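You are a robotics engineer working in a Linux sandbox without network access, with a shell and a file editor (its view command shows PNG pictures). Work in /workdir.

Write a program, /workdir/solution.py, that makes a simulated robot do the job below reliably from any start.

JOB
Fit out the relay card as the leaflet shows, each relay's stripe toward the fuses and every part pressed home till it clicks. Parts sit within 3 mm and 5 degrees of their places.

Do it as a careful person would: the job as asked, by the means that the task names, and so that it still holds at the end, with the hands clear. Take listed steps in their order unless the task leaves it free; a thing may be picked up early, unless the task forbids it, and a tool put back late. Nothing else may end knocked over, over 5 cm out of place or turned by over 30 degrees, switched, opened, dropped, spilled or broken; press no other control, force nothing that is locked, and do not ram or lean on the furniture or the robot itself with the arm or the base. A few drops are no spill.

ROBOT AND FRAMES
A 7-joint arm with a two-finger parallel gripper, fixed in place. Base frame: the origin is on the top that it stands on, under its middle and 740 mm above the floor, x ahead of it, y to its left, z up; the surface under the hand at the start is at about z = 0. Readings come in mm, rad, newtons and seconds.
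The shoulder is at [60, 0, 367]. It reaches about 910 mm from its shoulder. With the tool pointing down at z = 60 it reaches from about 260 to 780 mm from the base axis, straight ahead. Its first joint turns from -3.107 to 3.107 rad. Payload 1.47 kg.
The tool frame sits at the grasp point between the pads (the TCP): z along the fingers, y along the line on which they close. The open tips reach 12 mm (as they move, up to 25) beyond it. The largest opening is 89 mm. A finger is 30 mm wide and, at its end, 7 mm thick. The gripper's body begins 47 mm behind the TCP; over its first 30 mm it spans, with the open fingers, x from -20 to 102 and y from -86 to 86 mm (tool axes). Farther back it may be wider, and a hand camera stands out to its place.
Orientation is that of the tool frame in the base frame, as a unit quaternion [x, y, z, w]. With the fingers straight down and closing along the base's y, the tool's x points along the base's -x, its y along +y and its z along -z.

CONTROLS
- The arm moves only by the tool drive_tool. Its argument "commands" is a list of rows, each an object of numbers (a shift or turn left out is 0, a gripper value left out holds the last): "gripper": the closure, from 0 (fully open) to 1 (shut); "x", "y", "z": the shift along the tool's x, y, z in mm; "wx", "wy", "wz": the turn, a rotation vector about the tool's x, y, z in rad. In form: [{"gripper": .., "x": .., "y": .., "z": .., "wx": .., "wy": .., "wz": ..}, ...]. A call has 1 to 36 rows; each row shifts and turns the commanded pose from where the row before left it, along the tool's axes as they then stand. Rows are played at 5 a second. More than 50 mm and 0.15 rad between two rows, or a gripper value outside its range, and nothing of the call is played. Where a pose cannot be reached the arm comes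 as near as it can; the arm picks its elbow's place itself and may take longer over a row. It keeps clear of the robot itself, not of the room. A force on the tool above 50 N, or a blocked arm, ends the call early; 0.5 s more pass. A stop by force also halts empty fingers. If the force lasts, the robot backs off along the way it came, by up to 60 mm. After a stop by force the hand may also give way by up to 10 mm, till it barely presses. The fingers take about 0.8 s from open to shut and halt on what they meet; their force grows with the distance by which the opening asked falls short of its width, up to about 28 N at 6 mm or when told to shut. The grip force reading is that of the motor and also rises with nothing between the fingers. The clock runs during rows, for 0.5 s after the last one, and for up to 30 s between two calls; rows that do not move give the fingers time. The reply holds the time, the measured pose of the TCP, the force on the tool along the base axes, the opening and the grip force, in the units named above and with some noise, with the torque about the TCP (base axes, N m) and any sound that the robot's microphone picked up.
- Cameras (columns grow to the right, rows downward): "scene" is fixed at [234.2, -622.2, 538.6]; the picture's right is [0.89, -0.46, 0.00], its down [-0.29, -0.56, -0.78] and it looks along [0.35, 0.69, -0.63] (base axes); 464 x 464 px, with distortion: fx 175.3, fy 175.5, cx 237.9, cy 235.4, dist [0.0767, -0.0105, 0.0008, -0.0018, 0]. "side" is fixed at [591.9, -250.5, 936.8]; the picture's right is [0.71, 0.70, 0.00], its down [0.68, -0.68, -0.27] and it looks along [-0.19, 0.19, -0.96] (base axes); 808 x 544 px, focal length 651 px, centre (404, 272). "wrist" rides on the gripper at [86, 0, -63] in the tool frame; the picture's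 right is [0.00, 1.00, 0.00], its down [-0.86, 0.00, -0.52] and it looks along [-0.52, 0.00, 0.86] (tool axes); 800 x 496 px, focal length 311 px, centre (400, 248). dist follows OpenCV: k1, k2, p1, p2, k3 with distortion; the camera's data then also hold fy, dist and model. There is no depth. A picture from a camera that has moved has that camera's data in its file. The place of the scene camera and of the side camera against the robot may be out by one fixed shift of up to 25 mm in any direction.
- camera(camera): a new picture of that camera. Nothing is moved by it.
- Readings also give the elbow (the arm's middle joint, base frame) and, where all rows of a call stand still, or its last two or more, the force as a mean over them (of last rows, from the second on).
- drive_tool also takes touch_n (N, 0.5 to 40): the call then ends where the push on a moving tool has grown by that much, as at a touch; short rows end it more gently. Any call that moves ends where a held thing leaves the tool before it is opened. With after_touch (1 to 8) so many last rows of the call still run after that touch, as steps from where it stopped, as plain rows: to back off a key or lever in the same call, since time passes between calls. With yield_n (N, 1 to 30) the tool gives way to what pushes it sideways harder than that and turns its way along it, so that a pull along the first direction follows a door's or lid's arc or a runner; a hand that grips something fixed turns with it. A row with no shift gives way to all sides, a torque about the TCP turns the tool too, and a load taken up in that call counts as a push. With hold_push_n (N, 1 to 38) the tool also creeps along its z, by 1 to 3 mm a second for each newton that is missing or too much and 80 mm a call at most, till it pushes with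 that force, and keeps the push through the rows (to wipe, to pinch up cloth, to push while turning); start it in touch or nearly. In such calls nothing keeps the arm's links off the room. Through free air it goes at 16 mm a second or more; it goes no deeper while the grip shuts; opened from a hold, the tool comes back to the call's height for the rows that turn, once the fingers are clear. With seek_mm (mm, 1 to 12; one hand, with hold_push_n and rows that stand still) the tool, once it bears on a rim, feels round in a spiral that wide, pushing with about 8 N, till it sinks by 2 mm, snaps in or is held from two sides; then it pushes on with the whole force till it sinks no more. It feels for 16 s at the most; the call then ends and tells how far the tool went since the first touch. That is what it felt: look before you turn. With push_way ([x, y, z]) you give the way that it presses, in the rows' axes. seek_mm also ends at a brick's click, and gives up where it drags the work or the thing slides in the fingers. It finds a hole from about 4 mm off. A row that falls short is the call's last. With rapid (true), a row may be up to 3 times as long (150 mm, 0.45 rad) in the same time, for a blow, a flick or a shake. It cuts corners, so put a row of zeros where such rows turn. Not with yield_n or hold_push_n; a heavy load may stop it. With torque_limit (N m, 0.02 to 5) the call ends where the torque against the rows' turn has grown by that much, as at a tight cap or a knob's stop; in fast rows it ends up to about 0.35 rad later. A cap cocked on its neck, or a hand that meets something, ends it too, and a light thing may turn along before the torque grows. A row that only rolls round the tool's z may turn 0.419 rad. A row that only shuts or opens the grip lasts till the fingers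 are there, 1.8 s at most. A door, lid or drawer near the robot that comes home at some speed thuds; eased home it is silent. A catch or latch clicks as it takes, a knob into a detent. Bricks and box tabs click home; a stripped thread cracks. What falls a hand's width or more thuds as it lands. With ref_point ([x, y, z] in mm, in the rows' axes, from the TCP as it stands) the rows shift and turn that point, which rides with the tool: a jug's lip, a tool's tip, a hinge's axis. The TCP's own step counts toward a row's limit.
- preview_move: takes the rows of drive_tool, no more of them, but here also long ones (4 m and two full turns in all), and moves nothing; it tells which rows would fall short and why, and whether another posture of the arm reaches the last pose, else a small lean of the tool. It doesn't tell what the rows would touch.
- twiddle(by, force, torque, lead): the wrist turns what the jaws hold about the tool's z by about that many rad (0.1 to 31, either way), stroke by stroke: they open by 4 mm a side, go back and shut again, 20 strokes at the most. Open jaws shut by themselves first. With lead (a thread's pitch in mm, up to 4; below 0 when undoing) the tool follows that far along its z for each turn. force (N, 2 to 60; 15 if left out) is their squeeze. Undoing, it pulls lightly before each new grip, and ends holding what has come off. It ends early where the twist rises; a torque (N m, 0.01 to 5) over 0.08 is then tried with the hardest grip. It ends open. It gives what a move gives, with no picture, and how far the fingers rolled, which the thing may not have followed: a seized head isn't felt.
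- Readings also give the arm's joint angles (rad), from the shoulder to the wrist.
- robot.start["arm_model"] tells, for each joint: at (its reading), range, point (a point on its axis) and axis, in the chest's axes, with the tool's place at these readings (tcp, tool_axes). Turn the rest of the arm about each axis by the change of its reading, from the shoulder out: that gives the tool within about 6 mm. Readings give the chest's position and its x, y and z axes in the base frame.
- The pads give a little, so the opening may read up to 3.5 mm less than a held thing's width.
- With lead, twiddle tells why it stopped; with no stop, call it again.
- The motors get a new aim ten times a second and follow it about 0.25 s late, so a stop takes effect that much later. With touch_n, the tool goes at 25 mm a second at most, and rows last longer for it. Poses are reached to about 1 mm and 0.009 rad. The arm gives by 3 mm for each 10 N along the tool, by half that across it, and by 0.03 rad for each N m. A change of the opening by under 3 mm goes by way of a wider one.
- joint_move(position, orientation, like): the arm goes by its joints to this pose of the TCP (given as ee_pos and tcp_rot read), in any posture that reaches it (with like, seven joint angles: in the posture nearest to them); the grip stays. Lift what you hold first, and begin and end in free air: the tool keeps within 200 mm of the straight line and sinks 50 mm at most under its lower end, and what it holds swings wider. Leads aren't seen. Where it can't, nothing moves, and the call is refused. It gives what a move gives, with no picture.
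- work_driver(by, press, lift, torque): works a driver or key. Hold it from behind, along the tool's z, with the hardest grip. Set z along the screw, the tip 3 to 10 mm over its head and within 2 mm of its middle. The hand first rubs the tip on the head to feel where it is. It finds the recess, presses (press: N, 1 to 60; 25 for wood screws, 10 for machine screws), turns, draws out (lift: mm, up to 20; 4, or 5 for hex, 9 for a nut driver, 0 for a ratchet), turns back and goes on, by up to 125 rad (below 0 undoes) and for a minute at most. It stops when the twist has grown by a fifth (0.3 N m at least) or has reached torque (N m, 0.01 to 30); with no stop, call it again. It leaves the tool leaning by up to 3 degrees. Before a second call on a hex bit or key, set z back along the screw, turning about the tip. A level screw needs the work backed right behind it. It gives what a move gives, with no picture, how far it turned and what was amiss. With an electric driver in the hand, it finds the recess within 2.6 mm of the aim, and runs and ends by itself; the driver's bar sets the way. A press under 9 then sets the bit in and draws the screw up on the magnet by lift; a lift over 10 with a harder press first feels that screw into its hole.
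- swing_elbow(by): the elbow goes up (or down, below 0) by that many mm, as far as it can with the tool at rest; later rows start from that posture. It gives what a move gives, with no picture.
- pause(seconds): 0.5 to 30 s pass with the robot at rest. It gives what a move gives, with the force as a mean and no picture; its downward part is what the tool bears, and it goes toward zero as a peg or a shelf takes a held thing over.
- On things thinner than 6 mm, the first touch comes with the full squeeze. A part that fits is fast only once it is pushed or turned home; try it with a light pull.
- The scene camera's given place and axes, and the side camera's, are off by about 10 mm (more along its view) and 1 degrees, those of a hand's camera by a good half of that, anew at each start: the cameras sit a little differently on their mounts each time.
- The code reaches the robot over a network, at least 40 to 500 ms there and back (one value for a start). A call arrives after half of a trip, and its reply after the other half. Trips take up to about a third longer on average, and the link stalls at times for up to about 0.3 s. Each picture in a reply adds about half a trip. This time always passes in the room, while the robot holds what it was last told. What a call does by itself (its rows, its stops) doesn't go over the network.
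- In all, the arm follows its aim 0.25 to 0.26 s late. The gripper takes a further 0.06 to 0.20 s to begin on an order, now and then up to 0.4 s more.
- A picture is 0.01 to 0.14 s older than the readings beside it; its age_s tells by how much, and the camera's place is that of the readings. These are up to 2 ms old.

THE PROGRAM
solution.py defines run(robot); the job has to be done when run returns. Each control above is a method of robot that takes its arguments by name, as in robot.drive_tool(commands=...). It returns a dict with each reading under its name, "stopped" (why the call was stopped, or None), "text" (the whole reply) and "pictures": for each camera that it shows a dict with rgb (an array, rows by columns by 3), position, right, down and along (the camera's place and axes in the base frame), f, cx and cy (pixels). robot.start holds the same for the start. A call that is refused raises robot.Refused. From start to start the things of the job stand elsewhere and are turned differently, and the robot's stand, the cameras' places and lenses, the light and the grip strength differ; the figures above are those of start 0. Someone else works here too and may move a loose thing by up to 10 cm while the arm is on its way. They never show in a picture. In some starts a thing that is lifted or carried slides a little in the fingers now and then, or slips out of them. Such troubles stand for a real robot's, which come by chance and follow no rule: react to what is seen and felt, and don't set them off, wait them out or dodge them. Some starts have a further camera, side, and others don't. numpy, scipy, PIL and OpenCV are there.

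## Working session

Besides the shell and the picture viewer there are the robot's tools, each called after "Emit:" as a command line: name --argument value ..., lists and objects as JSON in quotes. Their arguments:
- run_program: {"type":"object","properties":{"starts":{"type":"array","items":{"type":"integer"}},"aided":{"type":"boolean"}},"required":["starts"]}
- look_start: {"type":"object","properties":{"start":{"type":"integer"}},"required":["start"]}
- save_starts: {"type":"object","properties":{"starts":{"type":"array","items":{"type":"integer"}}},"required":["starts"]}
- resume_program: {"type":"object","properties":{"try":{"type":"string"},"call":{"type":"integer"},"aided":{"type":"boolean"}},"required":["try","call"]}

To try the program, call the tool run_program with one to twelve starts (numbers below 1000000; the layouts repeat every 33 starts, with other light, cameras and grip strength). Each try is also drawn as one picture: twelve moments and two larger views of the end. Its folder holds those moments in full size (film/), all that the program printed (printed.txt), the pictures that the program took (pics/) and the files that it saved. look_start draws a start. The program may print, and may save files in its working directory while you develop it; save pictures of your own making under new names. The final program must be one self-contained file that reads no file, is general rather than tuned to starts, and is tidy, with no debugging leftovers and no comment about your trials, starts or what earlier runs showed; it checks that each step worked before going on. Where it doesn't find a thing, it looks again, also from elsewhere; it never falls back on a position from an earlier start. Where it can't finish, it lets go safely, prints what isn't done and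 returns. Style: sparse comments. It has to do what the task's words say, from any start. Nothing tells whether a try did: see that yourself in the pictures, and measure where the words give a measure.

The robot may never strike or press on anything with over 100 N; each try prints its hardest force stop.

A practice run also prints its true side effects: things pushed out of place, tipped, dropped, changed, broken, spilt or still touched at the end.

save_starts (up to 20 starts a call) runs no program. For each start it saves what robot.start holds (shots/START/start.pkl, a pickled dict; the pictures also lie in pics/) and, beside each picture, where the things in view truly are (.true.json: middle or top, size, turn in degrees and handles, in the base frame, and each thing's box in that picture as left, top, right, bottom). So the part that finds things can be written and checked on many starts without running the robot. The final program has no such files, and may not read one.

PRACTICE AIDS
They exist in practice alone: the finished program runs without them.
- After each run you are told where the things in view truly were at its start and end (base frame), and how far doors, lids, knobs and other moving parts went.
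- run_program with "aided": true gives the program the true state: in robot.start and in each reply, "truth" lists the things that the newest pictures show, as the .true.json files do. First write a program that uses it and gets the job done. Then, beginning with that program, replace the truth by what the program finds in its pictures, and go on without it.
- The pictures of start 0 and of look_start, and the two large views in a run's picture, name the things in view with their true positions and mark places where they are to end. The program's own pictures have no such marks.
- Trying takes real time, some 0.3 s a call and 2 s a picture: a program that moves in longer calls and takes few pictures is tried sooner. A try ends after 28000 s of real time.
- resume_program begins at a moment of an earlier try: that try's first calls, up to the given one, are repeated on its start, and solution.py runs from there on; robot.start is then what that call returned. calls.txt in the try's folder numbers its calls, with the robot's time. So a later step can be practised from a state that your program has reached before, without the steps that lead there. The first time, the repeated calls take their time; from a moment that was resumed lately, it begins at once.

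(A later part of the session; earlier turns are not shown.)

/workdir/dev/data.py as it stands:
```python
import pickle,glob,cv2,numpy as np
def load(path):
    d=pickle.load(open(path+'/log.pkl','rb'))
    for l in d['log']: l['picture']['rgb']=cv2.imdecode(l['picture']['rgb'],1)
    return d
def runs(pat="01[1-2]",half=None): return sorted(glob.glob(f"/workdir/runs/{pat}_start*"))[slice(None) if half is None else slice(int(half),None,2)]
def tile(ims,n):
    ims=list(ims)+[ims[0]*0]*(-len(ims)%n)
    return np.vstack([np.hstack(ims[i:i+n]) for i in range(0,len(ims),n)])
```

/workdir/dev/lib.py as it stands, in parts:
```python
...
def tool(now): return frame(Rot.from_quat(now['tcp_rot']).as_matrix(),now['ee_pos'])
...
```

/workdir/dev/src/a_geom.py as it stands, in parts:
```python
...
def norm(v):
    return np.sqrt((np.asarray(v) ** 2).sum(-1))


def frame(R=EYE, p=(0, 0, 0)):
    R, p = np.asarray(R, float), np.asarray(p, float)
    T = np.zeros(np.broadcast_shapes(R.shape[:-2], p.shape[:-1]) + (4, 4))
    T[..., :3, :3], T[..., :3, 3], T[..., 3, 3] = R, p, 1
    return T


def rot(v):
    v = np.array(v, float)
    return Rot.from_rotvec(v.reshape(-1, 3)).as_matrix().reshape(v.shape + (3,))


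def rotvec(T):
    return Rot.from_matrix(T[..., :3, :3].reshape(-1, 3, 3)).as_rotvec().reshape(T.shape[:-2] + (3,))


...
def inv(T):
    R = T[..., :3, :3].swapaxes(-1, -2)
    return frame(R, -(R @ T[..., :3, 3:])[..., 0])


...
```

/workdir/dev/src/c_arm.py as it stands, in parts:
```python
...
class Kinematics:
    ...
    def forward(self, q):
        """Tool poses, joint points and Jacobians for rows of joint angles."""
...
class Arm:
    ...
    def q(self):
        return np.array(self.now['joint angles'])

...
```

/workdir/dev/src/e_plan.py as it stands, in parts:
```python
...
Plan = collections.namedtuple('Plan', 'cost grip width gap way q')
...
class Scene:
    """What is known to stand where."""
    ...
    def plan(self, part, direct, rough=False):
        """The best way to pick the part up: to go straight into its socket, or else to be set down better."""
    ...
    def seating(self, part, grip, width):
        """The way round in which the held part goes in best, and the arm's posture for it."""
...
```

```bash
cd /workdir/runs; cat > ../dev/t_err.py <<'E'
exec(open('/workdir/dev/lib.py').read())
D=[];Q=[]
for r in ('013_start0','013_start2'):
    d=pickle.load(open(r+'/log.pkl','rb'));kin=Kinematics(d['start']);C=None;q0=None
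    for l in d['log']:
        if 'n' not in l: continue
        o=l['out'];q=np.array(o['joint angles']);M=tool(o);Q.append(q)
        if l['f']=='joint_move': C=frame(Rot.from_quat(l['args']['orientation']).as_matrix(),l['args']['position']);C0=C
        elif C is not None:
            C0=C
            for row in l['args']['commands']:
                g=lambda k:row.get(k,0);C=C@frame(rot([g('wx'),g('wy'),g('wz')]),[g('x'),g('y'),g('z')])
        if o['stopped']: C=None
        if C is not None and q0 is not None and norm(o['contact_force'])<2.5:
            e=np.r_[(M-C)[:3,3],rotvec(M@inv(C))];J=kin.forward(q[None])[2][0]*np.r_[[300]*3,[1]*3][:,None]
            D.append((r,l['n'],l['f'],e,J,q-q0,(C-C0)[:3,3]))
        q0=q
Q=np.array(Q)
for j in range(7):
    st=np.linspace(.0012,.006,20000);p=np.abs(np.exp(2j*np.pi*np.unique(Q[:,j])[:,None]/st).mean(0));print(j,st[p.argmax()].round(6),p.max().round(2))
for f in ('joint_move','drive_tool'):
    E=np.array([x[3] for x in D if x[2]==f]);print(f,len(E),'mean',E.mean(0)*[1,1,1,1e3,1e3,1e3],'sd',E.std(0)*[1,1,1,1e3,1e3,1e3])
for x in D:
    if x[0][-1]=='0' and (84<x[1]<108 or 135<x[1]<151): print(x[1],x[2][:5],'cmd',x[6],'err',x[3]*[1,1,1,1e3,1e3,1e3],'dq',(x[5]*1e3).round())
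pickle.dump(D,open('/workdir/dev/err.pkl','wb'))
E
python3 ../dev/t_err.py; grep -v 'agreement\|search\|snap V\|  rate' 013_start0/trace.txt | uniq | tail -32 | cut -c1-140;  grep -v 'agreement\|search\|snap V\|  rate' 013_start2/trace.txt | uniq | tail -32 | cut -c1-140
```

```text
0 0.001745 0.55
1 0.002342 0.55
2 0.001745 0.55
3 0.002342 0.55
4 0.001745 0.53
5 0.001745 0.55
6 0.001745 0.53
joint_move 381 mean [ 0.03 -0.04  0.02  0.04 -0.09  0.11] sd [0.34 0.37 0.31 2.41 2.42 2.59]
drive_tool 988 mean [ 0.02 -0.08 -0.1   0.12 -0.12 -0.03] sd [0.64 0.63 0.6  2.42 2.38 2.42]
86 drive cmd [  0.05   0.4  -22.  ] err [ 0.89 -0.09 -0.05  0.09 -1.08  2.96] dq [ -2.  59.   1. -10.   0. -49.  -1.]
87 drive cmd [  0.06   0.43 -24.  ] err [-0.57 -0.23  0.04  0.09 -1.08  2.96] dq [  0.  65.   0.  -9.   2. -58.  -2.]
88 drive cmd [ 0.57  0.23 -0.05] err [-0.53 -0.05 -0.41  0.19 -2.13  3.92] dq [ 2.  4.  0. -2.  0.  0.  2.]
89 drive cmd [ 0.01  0.07 -4.  ] err [-0.34 -0.53 -0.31  0.19 -2.15  5.92] dq [-2. 12.  0. -3.  0. -8. -2.]
90 drive cmd [-0.22  0.3   0.36] err [-0.92 -0.23 -0.77  0.3  -3.14 -1.09] dq [ 4. -2. -1.  3.  4. -2.  9.]
91 drive cmd [ 0.58 -0.3   0.45] err [-1.69  0.07 -0.12  0.4  -4.21  1.87] dq [-2. -3.  1.  0. -4.  2. -7.]
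92 drive cmd [ 0.77 -0.3  -0.65] err [-0.57 -0.52  0.22  0.5  -5.29  4.83] dq [-2.  3.  0. -7.  0.  3. -2.]
93 drive cmd [-1.12  0.6  -0.34] err [-0.14  0.47  0.76  5.15  1.42 -2.12] dq [-2.  2.  4. -3.  7. 11.  3.]
94 drive cmd [0. 0. 0.] err [-0.14  0.27  0.76  5.15  1.42 -2.12] dq [0. 0. 0. 0. 0. 0. 0.]
95 drive cmd [ 0.14 -0.88 49.99] err [-1.48 -1.05 -0.33  5.17  1.42 -2.26] dq [  -3. -140.   -2.   26.   -2.  113.    0.]
96 drive cmd [ 0.25  0.02 46.53] err [-0.13 -1.17 -0.85 -1.11 -2.15 -2.16] dq [   9. -112.   -9.   -7.  -15.  117.   16.]
97 joint cmd [0. 0. 0.] err [-0.22  0.31  0.46  0.76  1.85  1.31] dq [ -128.  -338.   117.   456.    -9.  -110. -2501.]
98 drive cmd [0. 0. 0.] err [-0.02  0.21  0.46  0.76  1.85 -0.54] dq [ 0.  2.  0. -2.  0.  0.  2.]
100 drive cmd [ -1.18   1.14 -48.29] err [-0.04  0.07  0.35  4.28 -0.62 -0.79] dq [ 117.  172. -115.   15.  -47. -199.   42.]
102 drive cmd [  0.14   0.01 -10.04] err [ 0.12 -0.14 -0.01 -3.34 -0.7  -1.18] dq [  9.  42. -10.  -6. -26. -30.  24.]
103 drive cmd [ 0.  0. -2.] err [ 0.22 -0.14  0.29 -3.34 -0.7  -1.18] dq [ 0.  7.  0. -2.  0. -7.  2.]
104 drive cmd [-0.22  0.14 -0.29] err [-0.55  0.42  0.68 -4.83 -2.16 -2.35] dq [ 0. -1.  0.  3. -2. -1.  2.]
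105 drive cmd [ 0.78 -0.56 -0.39] err [-0.33  0.08 -0.33  4.13  0.73 -3.52] dq [-23.   6.  19.  -5.  35.   1. -37.]
106 drive cmd [-0.22  0.34  1.01] err [ 0.09 -0.47 -0.13  0.76  0.1   4.22] dq [ 19.  -5. -17.   0. -35.   2.  24.]
107 drive cmd [-0.42  0.54 -0.19] err [-0.19 -0.61 -0.04 -0.73 -1.36  3.06] dq [ 4.  0.  0.  4.  0. -3. 11.]
136 drive cmd [  0.     0.   -27.56] err [-0.02 -1.27  1.06 -2.33  0.6   0.04] dq [ 60.  84. -60.   0.  19. -86. -17.]
138 drive cmd [  0.26   0.37 -22.  ] err [ 0.22 -0.04 -0.05 -2.33  0.6   0.04] dq [  0.  78.   2. -10.  -5. -68.   7.]
139 drive cmd [  0.29   0.4  -23.99] err [ 0.33  0.45 -0.95 -2.33  0.6   0.04] dq [  0.  88.   2. -17.  -7. -70.   5.]
140 drive cmd [-0.33 -0.46  0.95] err [ 0.26 -0.09 -0.6  -4.65  1.2   0.08] dq [-4. -6.  0.  3.  0.  2. -2.]
141 drive cmd [ 0.07  0.55 -0.35] err [-0.31 -0.04 -0.55  0.64 -0.63  0.14] dq [-12.   0.  12.   5.   9. -12.  -8.]
142 drive cmd [ 0.57 -0.05 -0.05] err [ 1.02  0.12 -0.2  -3.59  0.57  0.18] dq [ 14.   4. -12. -10. -11.  14.  10.]
143 drive cmd [-1.33 -0.15 -0.35] err [ 0.85 -0.53  0.25  1.7  -1.26  0.23] dq [-16.  -4.  12.  10.   9. -13. -12.]
144 drive cmd [ 0.05  0.08 -4.  ] err [ 0.1   0.79 -0.66  1.7  -1.26  0.23] dq [  4.  16.   0.  -3.  -2. -12.   5.]
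145 drive cmd [ 0.92 -0.69  0.45] err [ 0.29  0.07 -1.21 -0.62 -0.66  0.28] dq [ 10.   2. -12.  -7.  -9.  11.   7.]
146 drive cmd [-0.18  0.71  0.55] err [ 0.37 -0.44 -0.86 -2.95 -0.06  0.32] dq [ 0. -4.  0.  2.  0.  1.  0.]
147 drive cmd [-0.08  0.51 -0.35] err [ 0.05  0.65 -1.41  2.34 -1.89  0.37] dq [-10.   4.  12.   1.   9. -10.  -5.]
148 drive cmd [ 0.32 -1.09  0.55] err [ 0.03  0.53 -0.97  0.02 -1.29  0.42] dq [ 10.  -4. -11.  -3.  -9.  12.   9.]
149 drive cmd [0. 0. 0.] err [ 0.03  0.53 -0.97  0.02 -1.29  0.42] dq [0. 0. 0. 0. 0. 0. 0.]
150 drive cmd [-0.5  -0.72 49.99] err [-1.46 -0.95 -0.86  0.02 -1.29  0.42] dq [ -21. -176.   16.   35.    2.  143.   -6.]
  let_go  40.00
   #602 drive n5  [270.   49.8  54.2] F [ 0.3 -0.1  0.5] g 40.1 0.0  
 attempt  white relay
  locate  white relay
  =locate -> [V80 V81 V82] 33s
  plan  white relay True -> Plan c1.6 w28 g42 tilt0 at[ 0.   0.  19.1] way[0. 0. 1.] 3s
  pick  white relay Plan c1.6 w28 g42 tilt0 at[ 0.   0.  19.1] way[0. 0. 1.]
   still_there  white relay
   =still_there -> True 2s
   #627 drive n6 4 [271.5  52.2  79.9] F [-0.1  0.1  0.2] g 42.2 0.0  
   #628 drive n7 4 [271.6  51.5  54.9] F [-0.6 -0.5 -0.4] g 42.2 0.0  
   #629 drive n2  [272.2  52.8  53.9] F [-0.4 -0.1  0.3] g 42.2 0.0  
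   #630 drive n2  [272.1  52.7  55.7] F [ 0.1 -0.4 -0.6] g 42.2 0.1  
   #631 drive n2  [271.5  51.7  55.6] F [ 1.1 -0.4 -0.4] g 42.2 0.1  
   #632 drive n2  [270.7  52.1  55.6] F [-0.9 -0.6 -0.2] g 42.2 0.0  
   #633 drive n3 4 [270.9  52.2  51.7] F [-0.5  0.5 -0.2] g 42.2 0.1  
   #634 drive n2  [272.2  52.6  51.7] F [-0.8 -0.8 -0.1] g 42.2 0.1  
   #635 drive n2  [271.8  51.8  50.4] F [ 0.5  0.6 -0.3] g 42.2 0.0  
   #636 drive n2  [272.1  52.5  50.7] F [-0.6  0.1  0.1] g 42.2 0.1  
   #637 drive n2  [271.6  51.3  50.6] F [ 0.4 -0.9  0.5] g 42.2 0.0  
   #638 drive n5  [271.6  51.3  50.7] F [0.5 0.5 0. ] g 27.9 27.9  
   #639 drive n10 12 [270.2  52.7 101. ] F [0.7 0.9 0.2] g 27.9 27.9  
  insert  white relay
   REFUSED joint_move it found no way there; nothing moved
   !! insert Unreachable('the arm cannot swing there')
  !! attempt Unreachable('the arm cannot swing there')
 set_down 
  REFUSED joint_move it found no way there; nothing moved
  #643 drive n26 3 [421.  100.4  51.4] F [-0.1 -0.7  1. ] g 27.9 28.0 stopped in row 26: the force on the tool changed by as much as was ask
  let_go  39.90
   #644 drive n5  [421.  100.4  51.4] F [0.1 0.2 0.3] g 39.9 0.0  
   #645 drive n5  [421.  103.1  95.1] F [0.1 0.3 0.6] g 39.9 0.1  
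  #1175 drive n6  [461.5  99.3  65.2] F [ 0.2 -0.2 -0.9] g 29.2 28.2  
  #1176 drive n7 3 [461.7  99.5  39.5] F [ 0.1  0.2 -0.3] g 29.2 28.0  
  #1177 drive n15 2.5 [462.  100.1  36.3] F [-0.3 -0.5  0.4] g 29.2 27.9 stopped in row 4: the force on the tool changed by as much as was a
  let_go  41.20
   #1178 drive n5  [462.  100.2  36.3] F [ 0.1 -0.1 -0.2] g 40.9 0.1  
   #1179 drive n5  [460.5  99.   81.7] F [ 0.2  0.5 -0.5] g 40.9 0.0  
 attempt  yellow fuse
  locate  yellow fuse
  =locate -> [V157 V158 V159] 22s
  plan  yellow fuse True -> Plan c5.4 w29 g43 tilt30 at[-12.   0.  24.] way[-0. -0.  1.] 1s
  pick  yellow fuse Plan c5.4 w29 g43 tilt30 at[-12.   0.  24.] way[-0. -0.  1.]
   #1199 drive n5  [461.2  98.8  84.9] F [-0.6 -0.6 -0.3] g 42.9 0.1  
   still_there  yellow fuse
   =still_there -> True 2s
   #1201 drive n6 4 [461.7  98.7  62.7] F [0.  0.4 0.1] g 42.9 0.0  
   #1202 drive n2  [461.1  99.6  63.5] F [0.1 0.4 0.1] g 42.9 0.0  
   #1203 drive n7 4 [461.  100.4  39.6] F [-0.5  0.  -0.5] g 42.9 0.0  
   #1204 drive n2  [461.5 100.   39.7] F [ 0.9 -0.7 -0.2] g 42.9 0.0  
   #1205 drive n3 4 [461.9 100.3  36.1] F [ 0.1 -0.4  0.1] g 42.9 0.1  
   #1206 drive n5  [461.9 100.3  36.1] F [ 0.6  0.  -1.1] g 28.7 27.4  
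   #1207 drive n10 12 [461.3  99.7  86.9] F [-0.4 -0.1  0.1] g 28.7 27.7  
  insert  yellow fuse
   REFUSED joint_move it found no way there; nothing moved
   !! insert Unreachable('the arm cannot swing there')
  !! attempt Unreachable('the arm cannot swing there')
 set_down 
  #1211 drive n6  [461.9  99.6  66.6] F [ 0.3 -1.   0.5] g 28.7 28.1  
  #1212 drive n7 3 [460.9  99.6  39.1] F [ 0.8 -0.3 -0.1] g 28.7 27.8  
  #1213 drive n15 2.5 [461.3 100.2  36.4] F [0.2 0.3 1.1] g 28.7 27.6 stopped in row 6: the force on the tool changed by as much as was aske
  let_go  40.70
   #1214 drive n5  [462.   99.6  36.3] F [ 0.4 -0.4  0.4] g 40.7 0.1  
   #1215 drive n5  [461.3  99.4  81.8] F [0.2 0.1 0. ] g 40.7 0.1  
```

```bash
cd /workdir/runs; cat > ../dev/t.py <<'E'
exec(open('/workdir/dev/lib.py').read())
def scene_of(d,st,kin):
    S=Scene(kin,st['board'],10);S.card=st['card'];S.leaflet=st['leaflet']
    for p in S.parts: p.pose,p.home=st['parts'][p.name]
    return S
for r in ('013_start0','013_start2'):
    d=pickle.load(open(r+'/log.pkl','rb'));kin=Kinematics(d['start']);L=d['log'];seen=0
    for i,l in enumerate(L):
        if l['f']=='pick': plan=Plan(*l['args'][2])
        if l['f']=='insert':
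            S=scene_of(d,l['state'],kin);p=[p for p in S.parts if p.name==l['args'][1][1]][0]
            nxt=[x for x in L[i+1:i+8]];k=[x['f'] for x in nxt]
            stop=min([k.index(s) for s in ('set_down','in_hand') if s in k]+[7])
            last=[x for x in L[:i+1+stop] if 'n' in x][-1];first=[x for x in L[:i+2] if 'n' in x][-1]
            seat,q=S.seating(p,plan.grip,plan.width)
            print(r[-1],p.name[:6],'ok ' if 'in_hand' in k else 'REF',k[:stop].count('joint_move'),np.array(first['out']['joint angles']),'->',q,np.array(last['out']['joint angles']) if k[:stop].count('joint_move') else '')
E
python3 ../dev/t.py
```

```text
0 orange ok  1 [0.09 0.3  0.   2.24 0.02 0.6  0.22] -> [ 0.08  0.24  0.01  2.69 -0.01  0.21 -2.27] [-0.04 -0.04  0.12  2.69  0.01  0.49 -2.28]
0 blue r ok  1 [ 0.22  0.09  0.06  2.53  0.02  0.51 -2.26] -> [-0.01  0.33 -0.03  2.53  0.04  0.28  0.71] [ 0.06  0.09 -0.1   2.54  0.02  0.52  0.72]
0 white  REF 0 [ 1.59  0.18 -1.5   2.63 -2.78 -0.53  1.88] -> [-0.18  0.43  0.04  2.35 -0.04  0.37 -0.9 ] 
0 white  REF 0 [ 0.18 -0.06  0.26  2.69  2.92 -0.46 -1.98] -> [-0.18  0.4   0.02  2.43 -0.38  0.22  0.99] 
0 white  REF 0 [ 0.51 -0.03 -0.49  2.67 -2.92 -0.47  1.92] -> [-0.14  0.4  -0.01  2.4   0.4   0.28 -1.31] 
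0 white  REF 0 [ 0.17 -0.05  0.28  2.69  2.91 -0.46 -1.95] -> [-0.18  0.4   0.02  2.43 -0.38  0.22  0.99] 
0 white  REF 0 [ 0.12 -0.05  0.33  2.68  2.91 -0.46 -1.95] -> [-0.18  0.4   0.02  2.43 -0.38  0.22  0.99] 
0 white  REF 0 [ 0.33 -0.05 -0.27  2.68 -2.94 -0.46  1.97] -> [-0.14  0.4  -0.01  2.4   0.4   0.28 -1.31] 
0 white  REF 0 [ 0.08 -0.05 -0.05  2.68 -2.89 -0.46  1.9 ] -> [-0.14  0.4  -0.01  2.4   0.4   0.28 -1.31] 
0 white  REF 0 [ 0.31 -0.05 -0.26  2.68 -2.92 -0.45  1.95] -> [-0.14  0.4  -0.01  2.4   0.4   0.28 -1.31] 
0 white  REF 0 [ 0.24 -0.07 -0.17  2.69 -2.93 -0.46  1.98] -> [-0.14  0.4  -0.01  2.4   0.4   0.28 -1.31] 
0 white  REF 0 [ 0.2  -0.06 -0.18  2.7  -2.9  -0.45  1.9 ] -> [-0.14  0.4  -0.01  2.4   0.4   0.28 -1.31] 
0 white  REF 0 [ 0.32 -0.05 -0.26  2.68 -2.95 -0.46  1.99] -> [-0.14  0.4  -0.01  2.4   0.4   0.28 -1.31] 
0 white  REF 0 [-1.04  0.21  1.43  2.62  2.73 -0.54 -1.87] -> [-0.11  0.43 -0.03  2.35  0.03  0.37  0.62] 
2 orange ok  1 [ 0.32  0.06 -0.02  2.58  0.02  0.51  2.22] -> [ 0.02  0.31 -0.03  2.57  0.04  0.26  0.74] [ 0.09  0.06 -0.11  2.58  0.01  0.5   0.76]
2 orange ok  1 [ 0.03  0.08 -0.04  2.55 -0.01  0.53  0.78] -> [ 0.02  0.31 -0.03  2.57  0.04  0.26  0.74] [ 0.03  0.06 -0.04  2.58  0.01  0.5   0.76]
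2 blue r REF 0 [ 0.2   0.06 -0.34  2.58 -2.81 -0.54 -2.11] -> [-0.19  0.38  0.04  2.47 -0.46  0.21 -2.07] 
2 blue r REF 0 [ 0.32  0.05 -0.44  2.6  -2.81 -0.52 -2.08] -> [-0.19  0.38  0.04  2.47 -0.46  0.21 -2.07] 
2 blue r REF 0 [ 0.19  0.07 -0.34  2.58 -2.81 -0.54 -2.1 ] -> [-0.19  0.38  0.04  2.47 -0.46  0.21 -2.07] 
2 blue r REF 0 [ 0.34  0.07 -0.46  2.58 -2.81 -0.54 -2.09] -> [-0.19  0.38  0.04  2.47 -0.46  0.21 -2.07] 
2 blue r REF 0 [ 0.14  0.06 -0.29  2.59 -2.81 -0.54 -2.11] -> [-0.19  0.38  0.04  2.47 -0.46  0.21 -2.07] 
2 blue r REF 0 [ 0.24  0.06 -0.39  2.59 -2.8  -0.54 -2.12] -> [-0.19  0.38  0.04  2.47 -0.46  0.21 -2.07] 
2 blue r ok  2 [ 0.01  0.22 -0.23  2.62 -2.59 -0.4  -2.42] -> [-0.19  0.38  0.04  2.47 -0.46  0.21 -2.07] [-0.31  0.13  0.2   2.49 -0.27  0.43 -2.23]
2 blue r ok  1 [-0.44  0.27  0.21  2.31  0.28  1.31 -2.85] -> [ 0.15  0.84 -0.01  1.67 -0.44  1.34 -0.38] [ 0.17  0.66 -0.02  1.7  -0.43  1.47 -0.44]
2 white  REF 0 [ 0.92  0.02  0.3   2.6   2.88 -0.45 -1.95] -> [-0.21  0.49 -0.01  2.25  0.34  0.35 -1.32] 
2 white  REF 0 [ 1.02  0.02  0.18  2.59  2.91 -0.46 -1.99] -> [-0.21  0.49 -0.01  2.25  0.34  0.35 -1.32] 
2 white  REF 0 [-0.08  0.28  1.27  2.53  2.65 -0.57 -1.8 ] -> [-0.25  0.51  0.04  2.19 -0.04  0.44 -0.96] 
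2 white  ok  2 [ 1.08 -0.23 -0.18  2.83  0.18  0.76  0.51] -> [-0.14  0.58  0.01  2.02 -0.32  0.73 -0.66] [-0.15  0.4   0.02  2.02 -0.28  0.9  -0.71]
2 red fu ok  2 [-0.43  0.72  0.02  2.73 -1.28 -1.11 -0.35] -> [-0.29  0.48  0.    2.27  0.31  0.89  0.24] [-0.31  0.28  0.01  2.28  0.27  1.07  0.31]
2 yellow REF 1 [ 0.9   0.73 -0.02  2.5   1.36 -1.06  0.11] -> [-0.33  0.55  0.    2.14  0.27  0.95  0.24] [ 0.45 -0.01 -0.22  2.29  0.83 -0.41  0.33]
2 yellow REF 1 [ 0.9   0.75 -0.01  2.5   1.36 -1.08  0.12] -> [-0.33  0.55  0.    2.14  0.27  0.95  0.24] [ 0.46  0.01 -0.22  2.28  0.86 -0.43  0.3 ]
2 yellow REF 1 [ 0.91  0.73 -0.01  2.5   1.36 -1.06  0.11] -> [-0.33  0.55  0.    2.14  0.27  0.95  0.24] [ 0.46 -0.01 -0.23  2.29  0.81 -0.42  0.35]
2 yellow REF 1 [ 0.9   0.74 -0.02  2.5   1.35 -1.07  0.12] -> [-0.33  0.55  0.    2.14  0.27  0.95  0.24] [ 0.45  0.   -0.22  2.29  0.82 -0.42  0.34]
2 yellow REF 1 [ 0.9   0.73 -0.01  2.51  1.36 -1.05  0.12] -> [-0.33  0.55  0.    2.14  0.27  0.95  0.24] [ 0.45 -0.01 -0.22  2.3   0.8  -0.42  0.36]
2 yellow REF 1 [ 0.9   0.74 -0.02  2.48  1.38 -1.06  0.1 ] -> [-0.33  0.55  0.    2.14  0.27  0.95  0.24] [ 0.45  0.   -0.22  2.28  0.83 -0.41  0.33]
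2 yellow REF 1 [ 0.89  0.72 -0.01  2.51  1.34 -1.05  0.11] -> [-0.33  0.55  0.    2.14  0.27  0.95  0.24] [ 0.45 -0.01 -0.22  2.29  0.84 -0.42  0.32]
2 yellow REF 1 [ 0.9   0.73 -0.01  2.51  1.35 -1.06  0.12] -> [-0.33  0.55  0.    2.14  0.27  0.95  0.24] [ 0.45 -0.01 -0.22  2.29  0.83 -0.41  0.33]
2 yellow REF 1 [ 0.89  0.73 -0.01  2.49  1.37 -1.06  0.1 ] -> [-0.33  0.55  0.    2.14  0.27  0.95  0.24] [ 0.44 -0.   -0.21  2.29  0.83 -0.42  0.33]
```

```bash
cd /workdir/dev; ls -la . src; cat build.sh; wc -l src/*; cat src/a_geom.py src/b_things.py
```

```text
.:
total 5432
drwxr-xr-x 3 agent agent   4096 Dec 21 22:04 .
drwxr-xr-x 7 agent agent   4096 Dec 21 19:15 ..
-rw-r--r-- 1 agent agent 227144 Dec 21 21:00 a.jpg
-rw-r--r-- 1 agent agent 510999 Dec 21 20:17 b.jpg
-rw-r--r-- 1 agent agent   2915 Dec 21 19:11 base0.py
-rw-r--r-- 1 agent agent    148 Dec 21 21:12 build.sh
-rw-r--r-- 1 agent agent   4672 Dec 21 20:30 cal.pkl
-rw-r--r-- 1 agent agent    611 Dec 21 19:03 card.py
-rw-r--r-- 1 agent agent    473 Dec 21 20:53 data.py
-rw-r--r-- 1 agent agent 825315 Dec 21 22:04 err.pkl
-rw-r--r-- 1 agent agent   1227 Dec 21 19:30 fake.py
-rw-r--r-- 1 agent agent   8568 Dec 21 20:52 fit.txt
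-rw-r--r-- 1 agent agent   5492 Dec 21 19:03 fit0.py
-rw-r--r-- 1 agent agent  18001 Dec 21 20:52 fits.pkl
-rw-r--r-- 1 agent agent   3001 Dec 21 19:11 kin0.py
-rw-r--r-- 1 agent agent    752 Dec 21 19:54 layouts.py
-rw-r--r-- 1 agent agent   1434 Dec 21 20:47 lib.py
-rw-r--r-- 1 agent agent    934 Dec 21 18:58 m1.py
-rw-r--r-- 1 agent agent   1354 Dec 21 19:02 m2.py
-rw-r--r-- 1 agent agent    491 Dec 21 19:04 m3.py
-rw-r--r-- 1 agent agent   3680 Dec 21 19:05 m4.py
-rw-r--r-- 1 agent agent    968 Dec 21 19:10 m5.py
-rw-r--r-- 1 agent agent 674392 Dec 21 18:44 m_side_0.jpg
-rw-r--r-- 1 agent agent 667055 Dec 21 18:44 m_side_1.jpg
-rw-r--r-- 1 agent agent 536037 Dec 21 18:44 m_side_2.jpg
-rw-r--r-- 1 agent agent 680662 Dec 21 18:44 m_wrist_0.jpg
-rw-r--r-- 1 agent agent 685088 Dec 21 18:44 m_wrist_1.jpg
-rw-r--r-- 1 agent agent 524188 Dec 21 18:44 m_wrist_2.jpg
-rw-r--r-- 1 agent agent   2458 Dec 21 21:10 p1.txt
-rw-r--r-- 1 agent agent   1664 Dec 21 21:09 p2.txt
-rw-r--r-- 1 agent agent   5513 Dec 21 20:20 spot.txt
drwxr-xr-x 2 agent agent   4096 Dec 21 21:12 src
-rw-r--r-- 1 agent agent   1062 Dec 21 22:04 t.py
-rw-r--r-- 1 agent agent    495 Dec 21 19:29 t_board.py
-rw-r--r-- 1 agent agent    689 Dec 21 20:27 t_cal.py
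-rw-r--r-- 1 agent agent   1992 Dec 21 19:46 t_dims.py
-rw-r--r-- 1 agent agent   1470 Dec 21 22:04 t_err.py
-rw-r--r-- 1 agent agent    956 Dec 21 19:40 t_fit.py
-rw-r--r-- 1 agent agent    650 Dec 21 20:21 t_leaf.py
-rw-r--r-- 1 agent agent    781 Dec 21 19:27 t_ortho.py
-rw-r--r-- 1 agent agent   1480 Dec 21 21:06 t_plan.py
-rw-r--r-- 1 agent agent    554 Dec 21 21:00 t_show.py
-rw-r--r-- 1 agent agent   1722 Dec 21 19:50 t_spot.py
-rw-r--r-- 1 agent agent   1056 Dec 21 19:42 t_tex.py
-rw-r--r-- 1 agent agent   1204 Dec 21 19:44 t_tex2.py
-rw-r--r-- 1 agent agent    332 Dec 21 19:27 truth.py
-rw-r--r-- 1 agent agent    376 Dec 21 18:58 x1.pkl
-rw-r--r-- 1 agent agent    914 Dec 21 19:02 x2.pkl
-rw-r--r-- 1 agent agent   1129 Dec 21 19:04 x3.pkl
-rw-r--r-- 1 agent agent    996 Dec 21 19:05 x4.pkl
-rw-r--r-- 1 agent agent   3926 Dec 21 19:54 x_collect.py
-rw-r--r-- 1 agent agent   4624 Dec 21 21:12 x_debug.py

src:
total 92
drwxr-xr-x 2 agent agent  4096 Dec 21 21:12 .
drwxr-xr-x 3 agent agent  4096 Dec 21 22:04 ..
-rw-r--r-- 1 agent agent  4667 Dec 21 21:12 a_geom.py
-rw-r--r-- 1 agent agent  5739 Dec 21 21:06 b_things.py
-rw-r--r-- 1 agent agent  9796 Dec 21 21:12 c_arm.py
-rw-r--r-- 1 agent agent 17239 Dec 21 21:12 d_see.py
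-rw-r--r-- 1 agent agent 12981 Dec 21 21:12 e_plan.py
-rw-r--r-- 1 agent agent 18910 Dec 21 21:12 f_job.py
cd /workdir/dev; cat src/[a-f]_*.py $@ > ../solution.py; python3 -c "compile(open('/workdir/solution.py').read(),'s','exec')"; wc -l ../solution.py
  143 src/a_geom.py
  107 src/b_things.py
  214 src/c_arm.py
  330 src/d_see.py
  227 src/e_plan.py
  379 src/f_job.py
 1400 total
"""Fits out the relay card: finds each part with the hand camera, picks it up and presses it home."""
import collections
import contextlib
import functools
import itertools

import cv2
import numpy as np
from scipy.optimize import least_squares
from scipy.spatial.transform import Rotation as Rot

X, Y, Z = EYE = np.eye(3)
CORNERS = np.array(list(itertools.product((-1, 1), repeat=3)))


class Trouble(Exception):
    """A step did not work out."""


class Unreachable(Trouble):
    """The arm has no way to a pose."""


# ---------------------------------------------------------------- geometry (mm, rad; poses are 4 x 4)

def unit(v):
    return v / (norm(v)[..., None] + 1e-12)


def norm(v):
    return np.sqrt((np.asarray(v) ** 2).sum(-1))


def frame(R=EYE, p=(0, 0, 0)):
    R, p = np.asarray(R, float), np.asarray(p, float)
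    T = np.zeros(np.broadcast_shapes(R.shape[:-2], p.shape[:-1]) + (4, 4))
    T[..., :3, :3], T[..., :3, 3], T[..., 3, 3] = R, p, 1
    return T


def rot(v):
    v = np.array(v, float)
    return Rot.from_rotvec(v.reshape(-1, 3)).as_matrix().reshape(v.shape + (3,))


def rotvec(T):
    return Rot.from_matrix(T[..., :3, :3].reshape(-1, 3, 3)).as_rotvec().reshape(T.shape[:-2] + (3,))


def flat(x, y, z, yaw):
    x, y, z, yaw = np.broadcast_arrays(x, y, z, yaw)
    return frame(rot(yaw[..., None] * Z), np.stack([x, y, z], -1))


def inv(T):
    R = T[..., :3, :3].swapaxes(-1, -2)
    return frame(R, -(R @ T[..., :3, 3:])[..., 0])


def carry(T, P):
    """Points [n, 3] through one pose or many."""
    return P @ T[..., :3, :3].swapaxes(-1, -2) + T[..., None, :3, 3]


def at(T, p):
    return T[..., :3, :3] @ np.asarray(p, float) + T[..., :3, 3]


def shifted(T, d):
    return frame(T[..., :3, :3], T[..., :3, 3] + d)


def nudged(T, step):
    """T shifted by step[:3] and turned about its origin by step[3:], along the outer axes."""
    return frame(rot(step[..., 3:]) @ T[..., :3, :3], T[..., :3, 3] + step[..., :3])


def grid(*axes):
    return np.stack(np.meshgrid(*axes, indexing='ij'), -1).reshape(-1, len(axes))


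def box(x, y, z):
    """A box as (middle, half size); a single number stands for the range -n..n."""
    lo, hi = np.array([(-v, v) if np.isscalar(v) else sorted(v) for v in (x, y, z)], float).T
    return np.array([(lo + hi) / 2, (hi - lo) / 2])


def block(x, y, wide, long, z):
    return box((x - wide / 2, x + wide / 2), (y - long / 2, y + long / 2), z)


def corners(boxes):
    return np.concatenate([c + CORNERS * h for c, h in boxes])


def distance(P, solids):
    """Signed distance from points to the nearest of the solids, a list of (pose, boxes)."""
    best = np.full(P.shape[:-1], 1e4)
    for T, boxes in solids:
        Q = (P - T[:3, 3]) @ T[:3, :3]
        for c, h in boxes:
            d = np.abs(Q - c) - h
            best = np.minimum(best, norm(np.maximum(d, 0)) + np.minimum(d.max(-1), 0))
    return best


def separation(R, t, a, b):
    """Widest separating gap between a box of half size a and boxes of half size b posed by R, t."""
    A = np.abs(R)
    gap = np.maximum((np.abs(t) - a - A @ b).max(1), (np.abs((t[:, None] @ R)[:, 0]) - b - a @ A).max(1))
    n, m = [1, 2, 0], [2, 0, 1]
    across = np.abs(t[:, m, None] * R[:, n] - t[:, n, None] * R[:, m])
    across -= a[n, None] * A[:, m] + a[m, None] * A[:, n] + b[n] * A[:, :, m] + b[m] * A[:, :, n]
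    length = np.sqrt(np.maximum(1 - R * R, 1e-9))
    return np.maximum(gap, np.where(length > .05, across / length, -1e4).max((1, 2)))


def clearance(poses, boxes, solids, cap=8.):
    """For each pose, the least gap (up to cap) between the boxes riding on it and the solids."""
    best = np.full(len(poses), cap)
    for T, others in solids:
        local = inv(T) @ poses
        R, spread = local[:, :3, :3], np.abs(local[:, :3, :3])
        for c, h in boxes:
            middle, extent = at(local, c), spread @ h
            for oc, oh in others:
                i = np.flatnonzero((np.abs(middle - oc) - extent - oh).max(1) < best)
                if len(i):
                    best[i] = np.minimum(best[i], separation(R[i], middle[i] - oc, oh, h))
    return best


def hidden(P, eye, solids):
    """Whether the solids stand between the points and the eye."""
    out = np.zeros(np.broadcast_shapes(P.shape, eye.shape)[:-1], bool)
    for T, boxes in solids:
        start = (P - T[:3, 3]) @ T[:3, :3]
        step = 1 / ((eye - P) @ T[:3, :3] + 1e-9)
        for c, h in boxes:
            mid, half = (c - start) * step, np.abs(step) * (h - .2)
            enter, leave = (mid - half).max(-1), (mid + half).min(-1)
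            out |= (enter < leave) & (leave > 0) & (enter < 1)
    return out


# ---------------------------------------------------------------- the things

BODY, DARK, METAL, OTHER = range(4)


class Shape:
    """Boxes and flat marks as the camera sees them, sampled along their edges and over their faces."""

    def __init__(self, pieces, step=2., bevel=0.):
        self.pieces = pieces
        self.boxes = [b for b, _ in pieces if b[1].min() > 0]
        self.middle = pieces[0][0][0]
        edges, skin = [], []
        for n, ((c, h), paint) in enumerate(pieces):
            spots = [np.linspace(-s, s, int(2 * s / step) + 2) for s in h]
            spots = [(s[1:] + s[:-1]) / 2 for s in spots]
            sides = [(-1, 1) if h[i] else (np.sign(c[i] - self.middle[i]),) for i in range(3)]
            for i, j, k in (0, 1, 2), (1, 2, 0), (2, 0, 1):
                for a, b in itertools.product(sides[j], sides[k]) if h[i] > 1 else ():
                    u, v = a * EYE[j], b * EYE[k]
                    faces = np.r_[u if h[k] else v, v if h[j] else u]
                    edges += [np.r_[c + (u + v) * h + s * EYE[i], EYE[i], faces, 2 * h[i] / len(spots[i]), n]
                              for s in spots[i]]
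                for a in sides[i] if h[j] * h[k] and paint != OTHER else ():
                    cells = grid(spots[j], spots[k])
                    skin += [np.r_[c + a * h * EYE[i] + s @ EYE[[j, k]], a * EYE[i], 4 * h[j] * h[k] / len(cells), paint]
                             for s in cells]
        edges, skin = np.array(edges), np.reshape(skin, (-1, 8))
        self.edge, self.along, self.face, self.flank = edges[:, :12].reshape(-1, 4, 3).swapaxes(0, 1)
        self.length, self.piece = edges[:, 12], edges[:, 13].astype(int)
        self.bevel = bevel * (self.piece == 0)[:, None]
        marked = distance(skin[:, :3], [(frame(), [b for b, _ in pieces if b[1].min() == 0])]) < .4
        skin = skin[~marked | (skin[:, 7] != BODY)]
        self.skin, self.normal, self.area, self.paint = skin[:, :3], skin[:, 3:6], skin[:, 6], skin[:, 7].astype(int)

    def outline(self, eye):
        """The edge points as they show from eyes [..., 3] in the shape's own frame, and which do show."""
        ray = unit(eye[..., None, :] - self.edge)
        a, b = (ray * self.face).sum(-1)[..., None], (ray * self.flank).sum(-1)[..., None]
        crease = (a > 0) & (b > 0)
        out = unit(np.where(crease, 1, np.abs(b)) * self.face + np.where(crease, 1, np.abs(a)) * self.flank)
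        shown = np.where(crease, np.minimum(a, b), np.maximum(a, b))[..., 0] > .12
        return self.edge + self.bevel * (out - self.face - self.flank), shown


class Kind:
    """A sort of part. Its origin is in the middle of its body, and its legs point down."""

    def __init__(self, size, legs, paint, marks, bevel, symmetric):
        self.half = np.array(size) / 2
        pieces = [(block(0, 0, size[0], size[1], (0, size[2])), BODY)] + [(b, paint) for b in legs] + marks
        pieces = [(b - [self.half * Z, 0 * Z], paint) for b, paint in pieces]
        self.shape, self.rough = Shape(pieces, 1.6, bevel), Shape(pieces[:1], 5, bevel)
        self.boxes = self.shape.boxes
        self.legs = -corners(legs)[:, 2].min()
        self.turns = flat(0, 0, 0, [0, np.pi][:1 + symmetric])
        alike = [R for R in Rot.create_group('O').as_matrix() if norm(np.abs(R) @ self.half - self.half) < 2.5]
        self.alike = frame([R for R in alike if not symmetric or R[:, 0].sum() > 0])


def terminal(long, poles):
    ys = (np.arange(poles) - (poles - 1) / 2) * 5.08
    marks = [(block(x, y, 0, 3.3, (4.2, 9.2)), DARK) for x in (-7.5, 7.5) for y in ys]
    marks += [(block(0, y, 3.4, 3.4, (18, 18)), METAL) for y in ys]
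    return Kind((15, long, 18), [block(0, 0, 10, long - 2.2, (-8, 0))], BODY, marks, .7, True)


def pins(thick, wide, z):
    return [block(x, y, *((wide, thick) if x + y == 16 else (thick, wide)), z) for x in (-8, 8) for y in (-8, 8)]


def blades(thick, wide, z):
    return [block(0, y, thick, wide, z) for y in (-8, 8)]


RELAY = Kind((28, 28, 26), pins(1.1, 6, (-10, 0)), METAL, [(box(12, (-12.8, -7.8), (26, 26)), DARK)], 1.2, False)
FUSE = Kind((9, 29, 21), blades(.6, 8, (-12, 0)), METAL, [], .9, True)
SHORT, LONG = terminal(24, 4), terminal(34, 6)

# Each kind's socket: width, length, height above the table, and its openings.
SOCKETS = {RELAY: (31.5, 31.5, 41, pins(3.8, 8.8, (0, 0))), FUSE: (13.6, 35.7, 41, blades(4, 10.8, (0, 0))),
           SHORT: (16, 28.2, 37, [box(5.4, 11.1, 0)]), LONG: (16, 38.2, 37, [box(5.4, 16.1, 0)])}

# The leaflet's steps, with each part's place on the card: x runs along the rows, y from the fuses to the relays.
STEPS = [('orange relay', RELAY, 'orange', -65, 30), ('blue relay', RELAY, 'blue', 0, 30),
         ('white relay', RELAY, 'white', 65, 30), ('red fuse', FUSE, 'red', -82, -30),
         ('yellow fuse', FUSE, 'yellow', -46, -30), ('green fuse', FUSE, 'green', -10, -30),
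         ('short terminal block', SHORT, 'grey', 34, -30), ('long terminal block', LONG, 'green', 78, -30)]


def socket(kind, x, y):
    wide, long, top, openings = SOCKETS[kind]
    return [block(x, y, wide, long, (27, top))] + [b + [(x, y, top), 0 * Z] for b in openings]


def fixture(boxes, step):
    return Shape([(b, OTHER) for b in boxes], step)


CARD = fixture([block(0, -.55, 225, 134.9, (10, 18.7)), block(0, -.6, 210, 120.1, (25.7, 26.9))]
               + [b for _, kind, _, x, y in STEPS for b in socket(kind, x, y)], 3.5)
ROUGH_CARD = fixture(CARD.boxes, 11)
BOARD = fixture([block(0, 34.5, 640, 280, (0, 9))] + [block(x, -34, 24, 44, (9, 23)) for x in (160, 215, 270)], 6)
SLOPE = frame(rot(-.535 * X))
LEAFLET = fixture([box(210, (0, 1), (0, 303))] + [box((x, x + 100), 0, (12, 143)) for x in range(-200, 200, 100)], 6)
```

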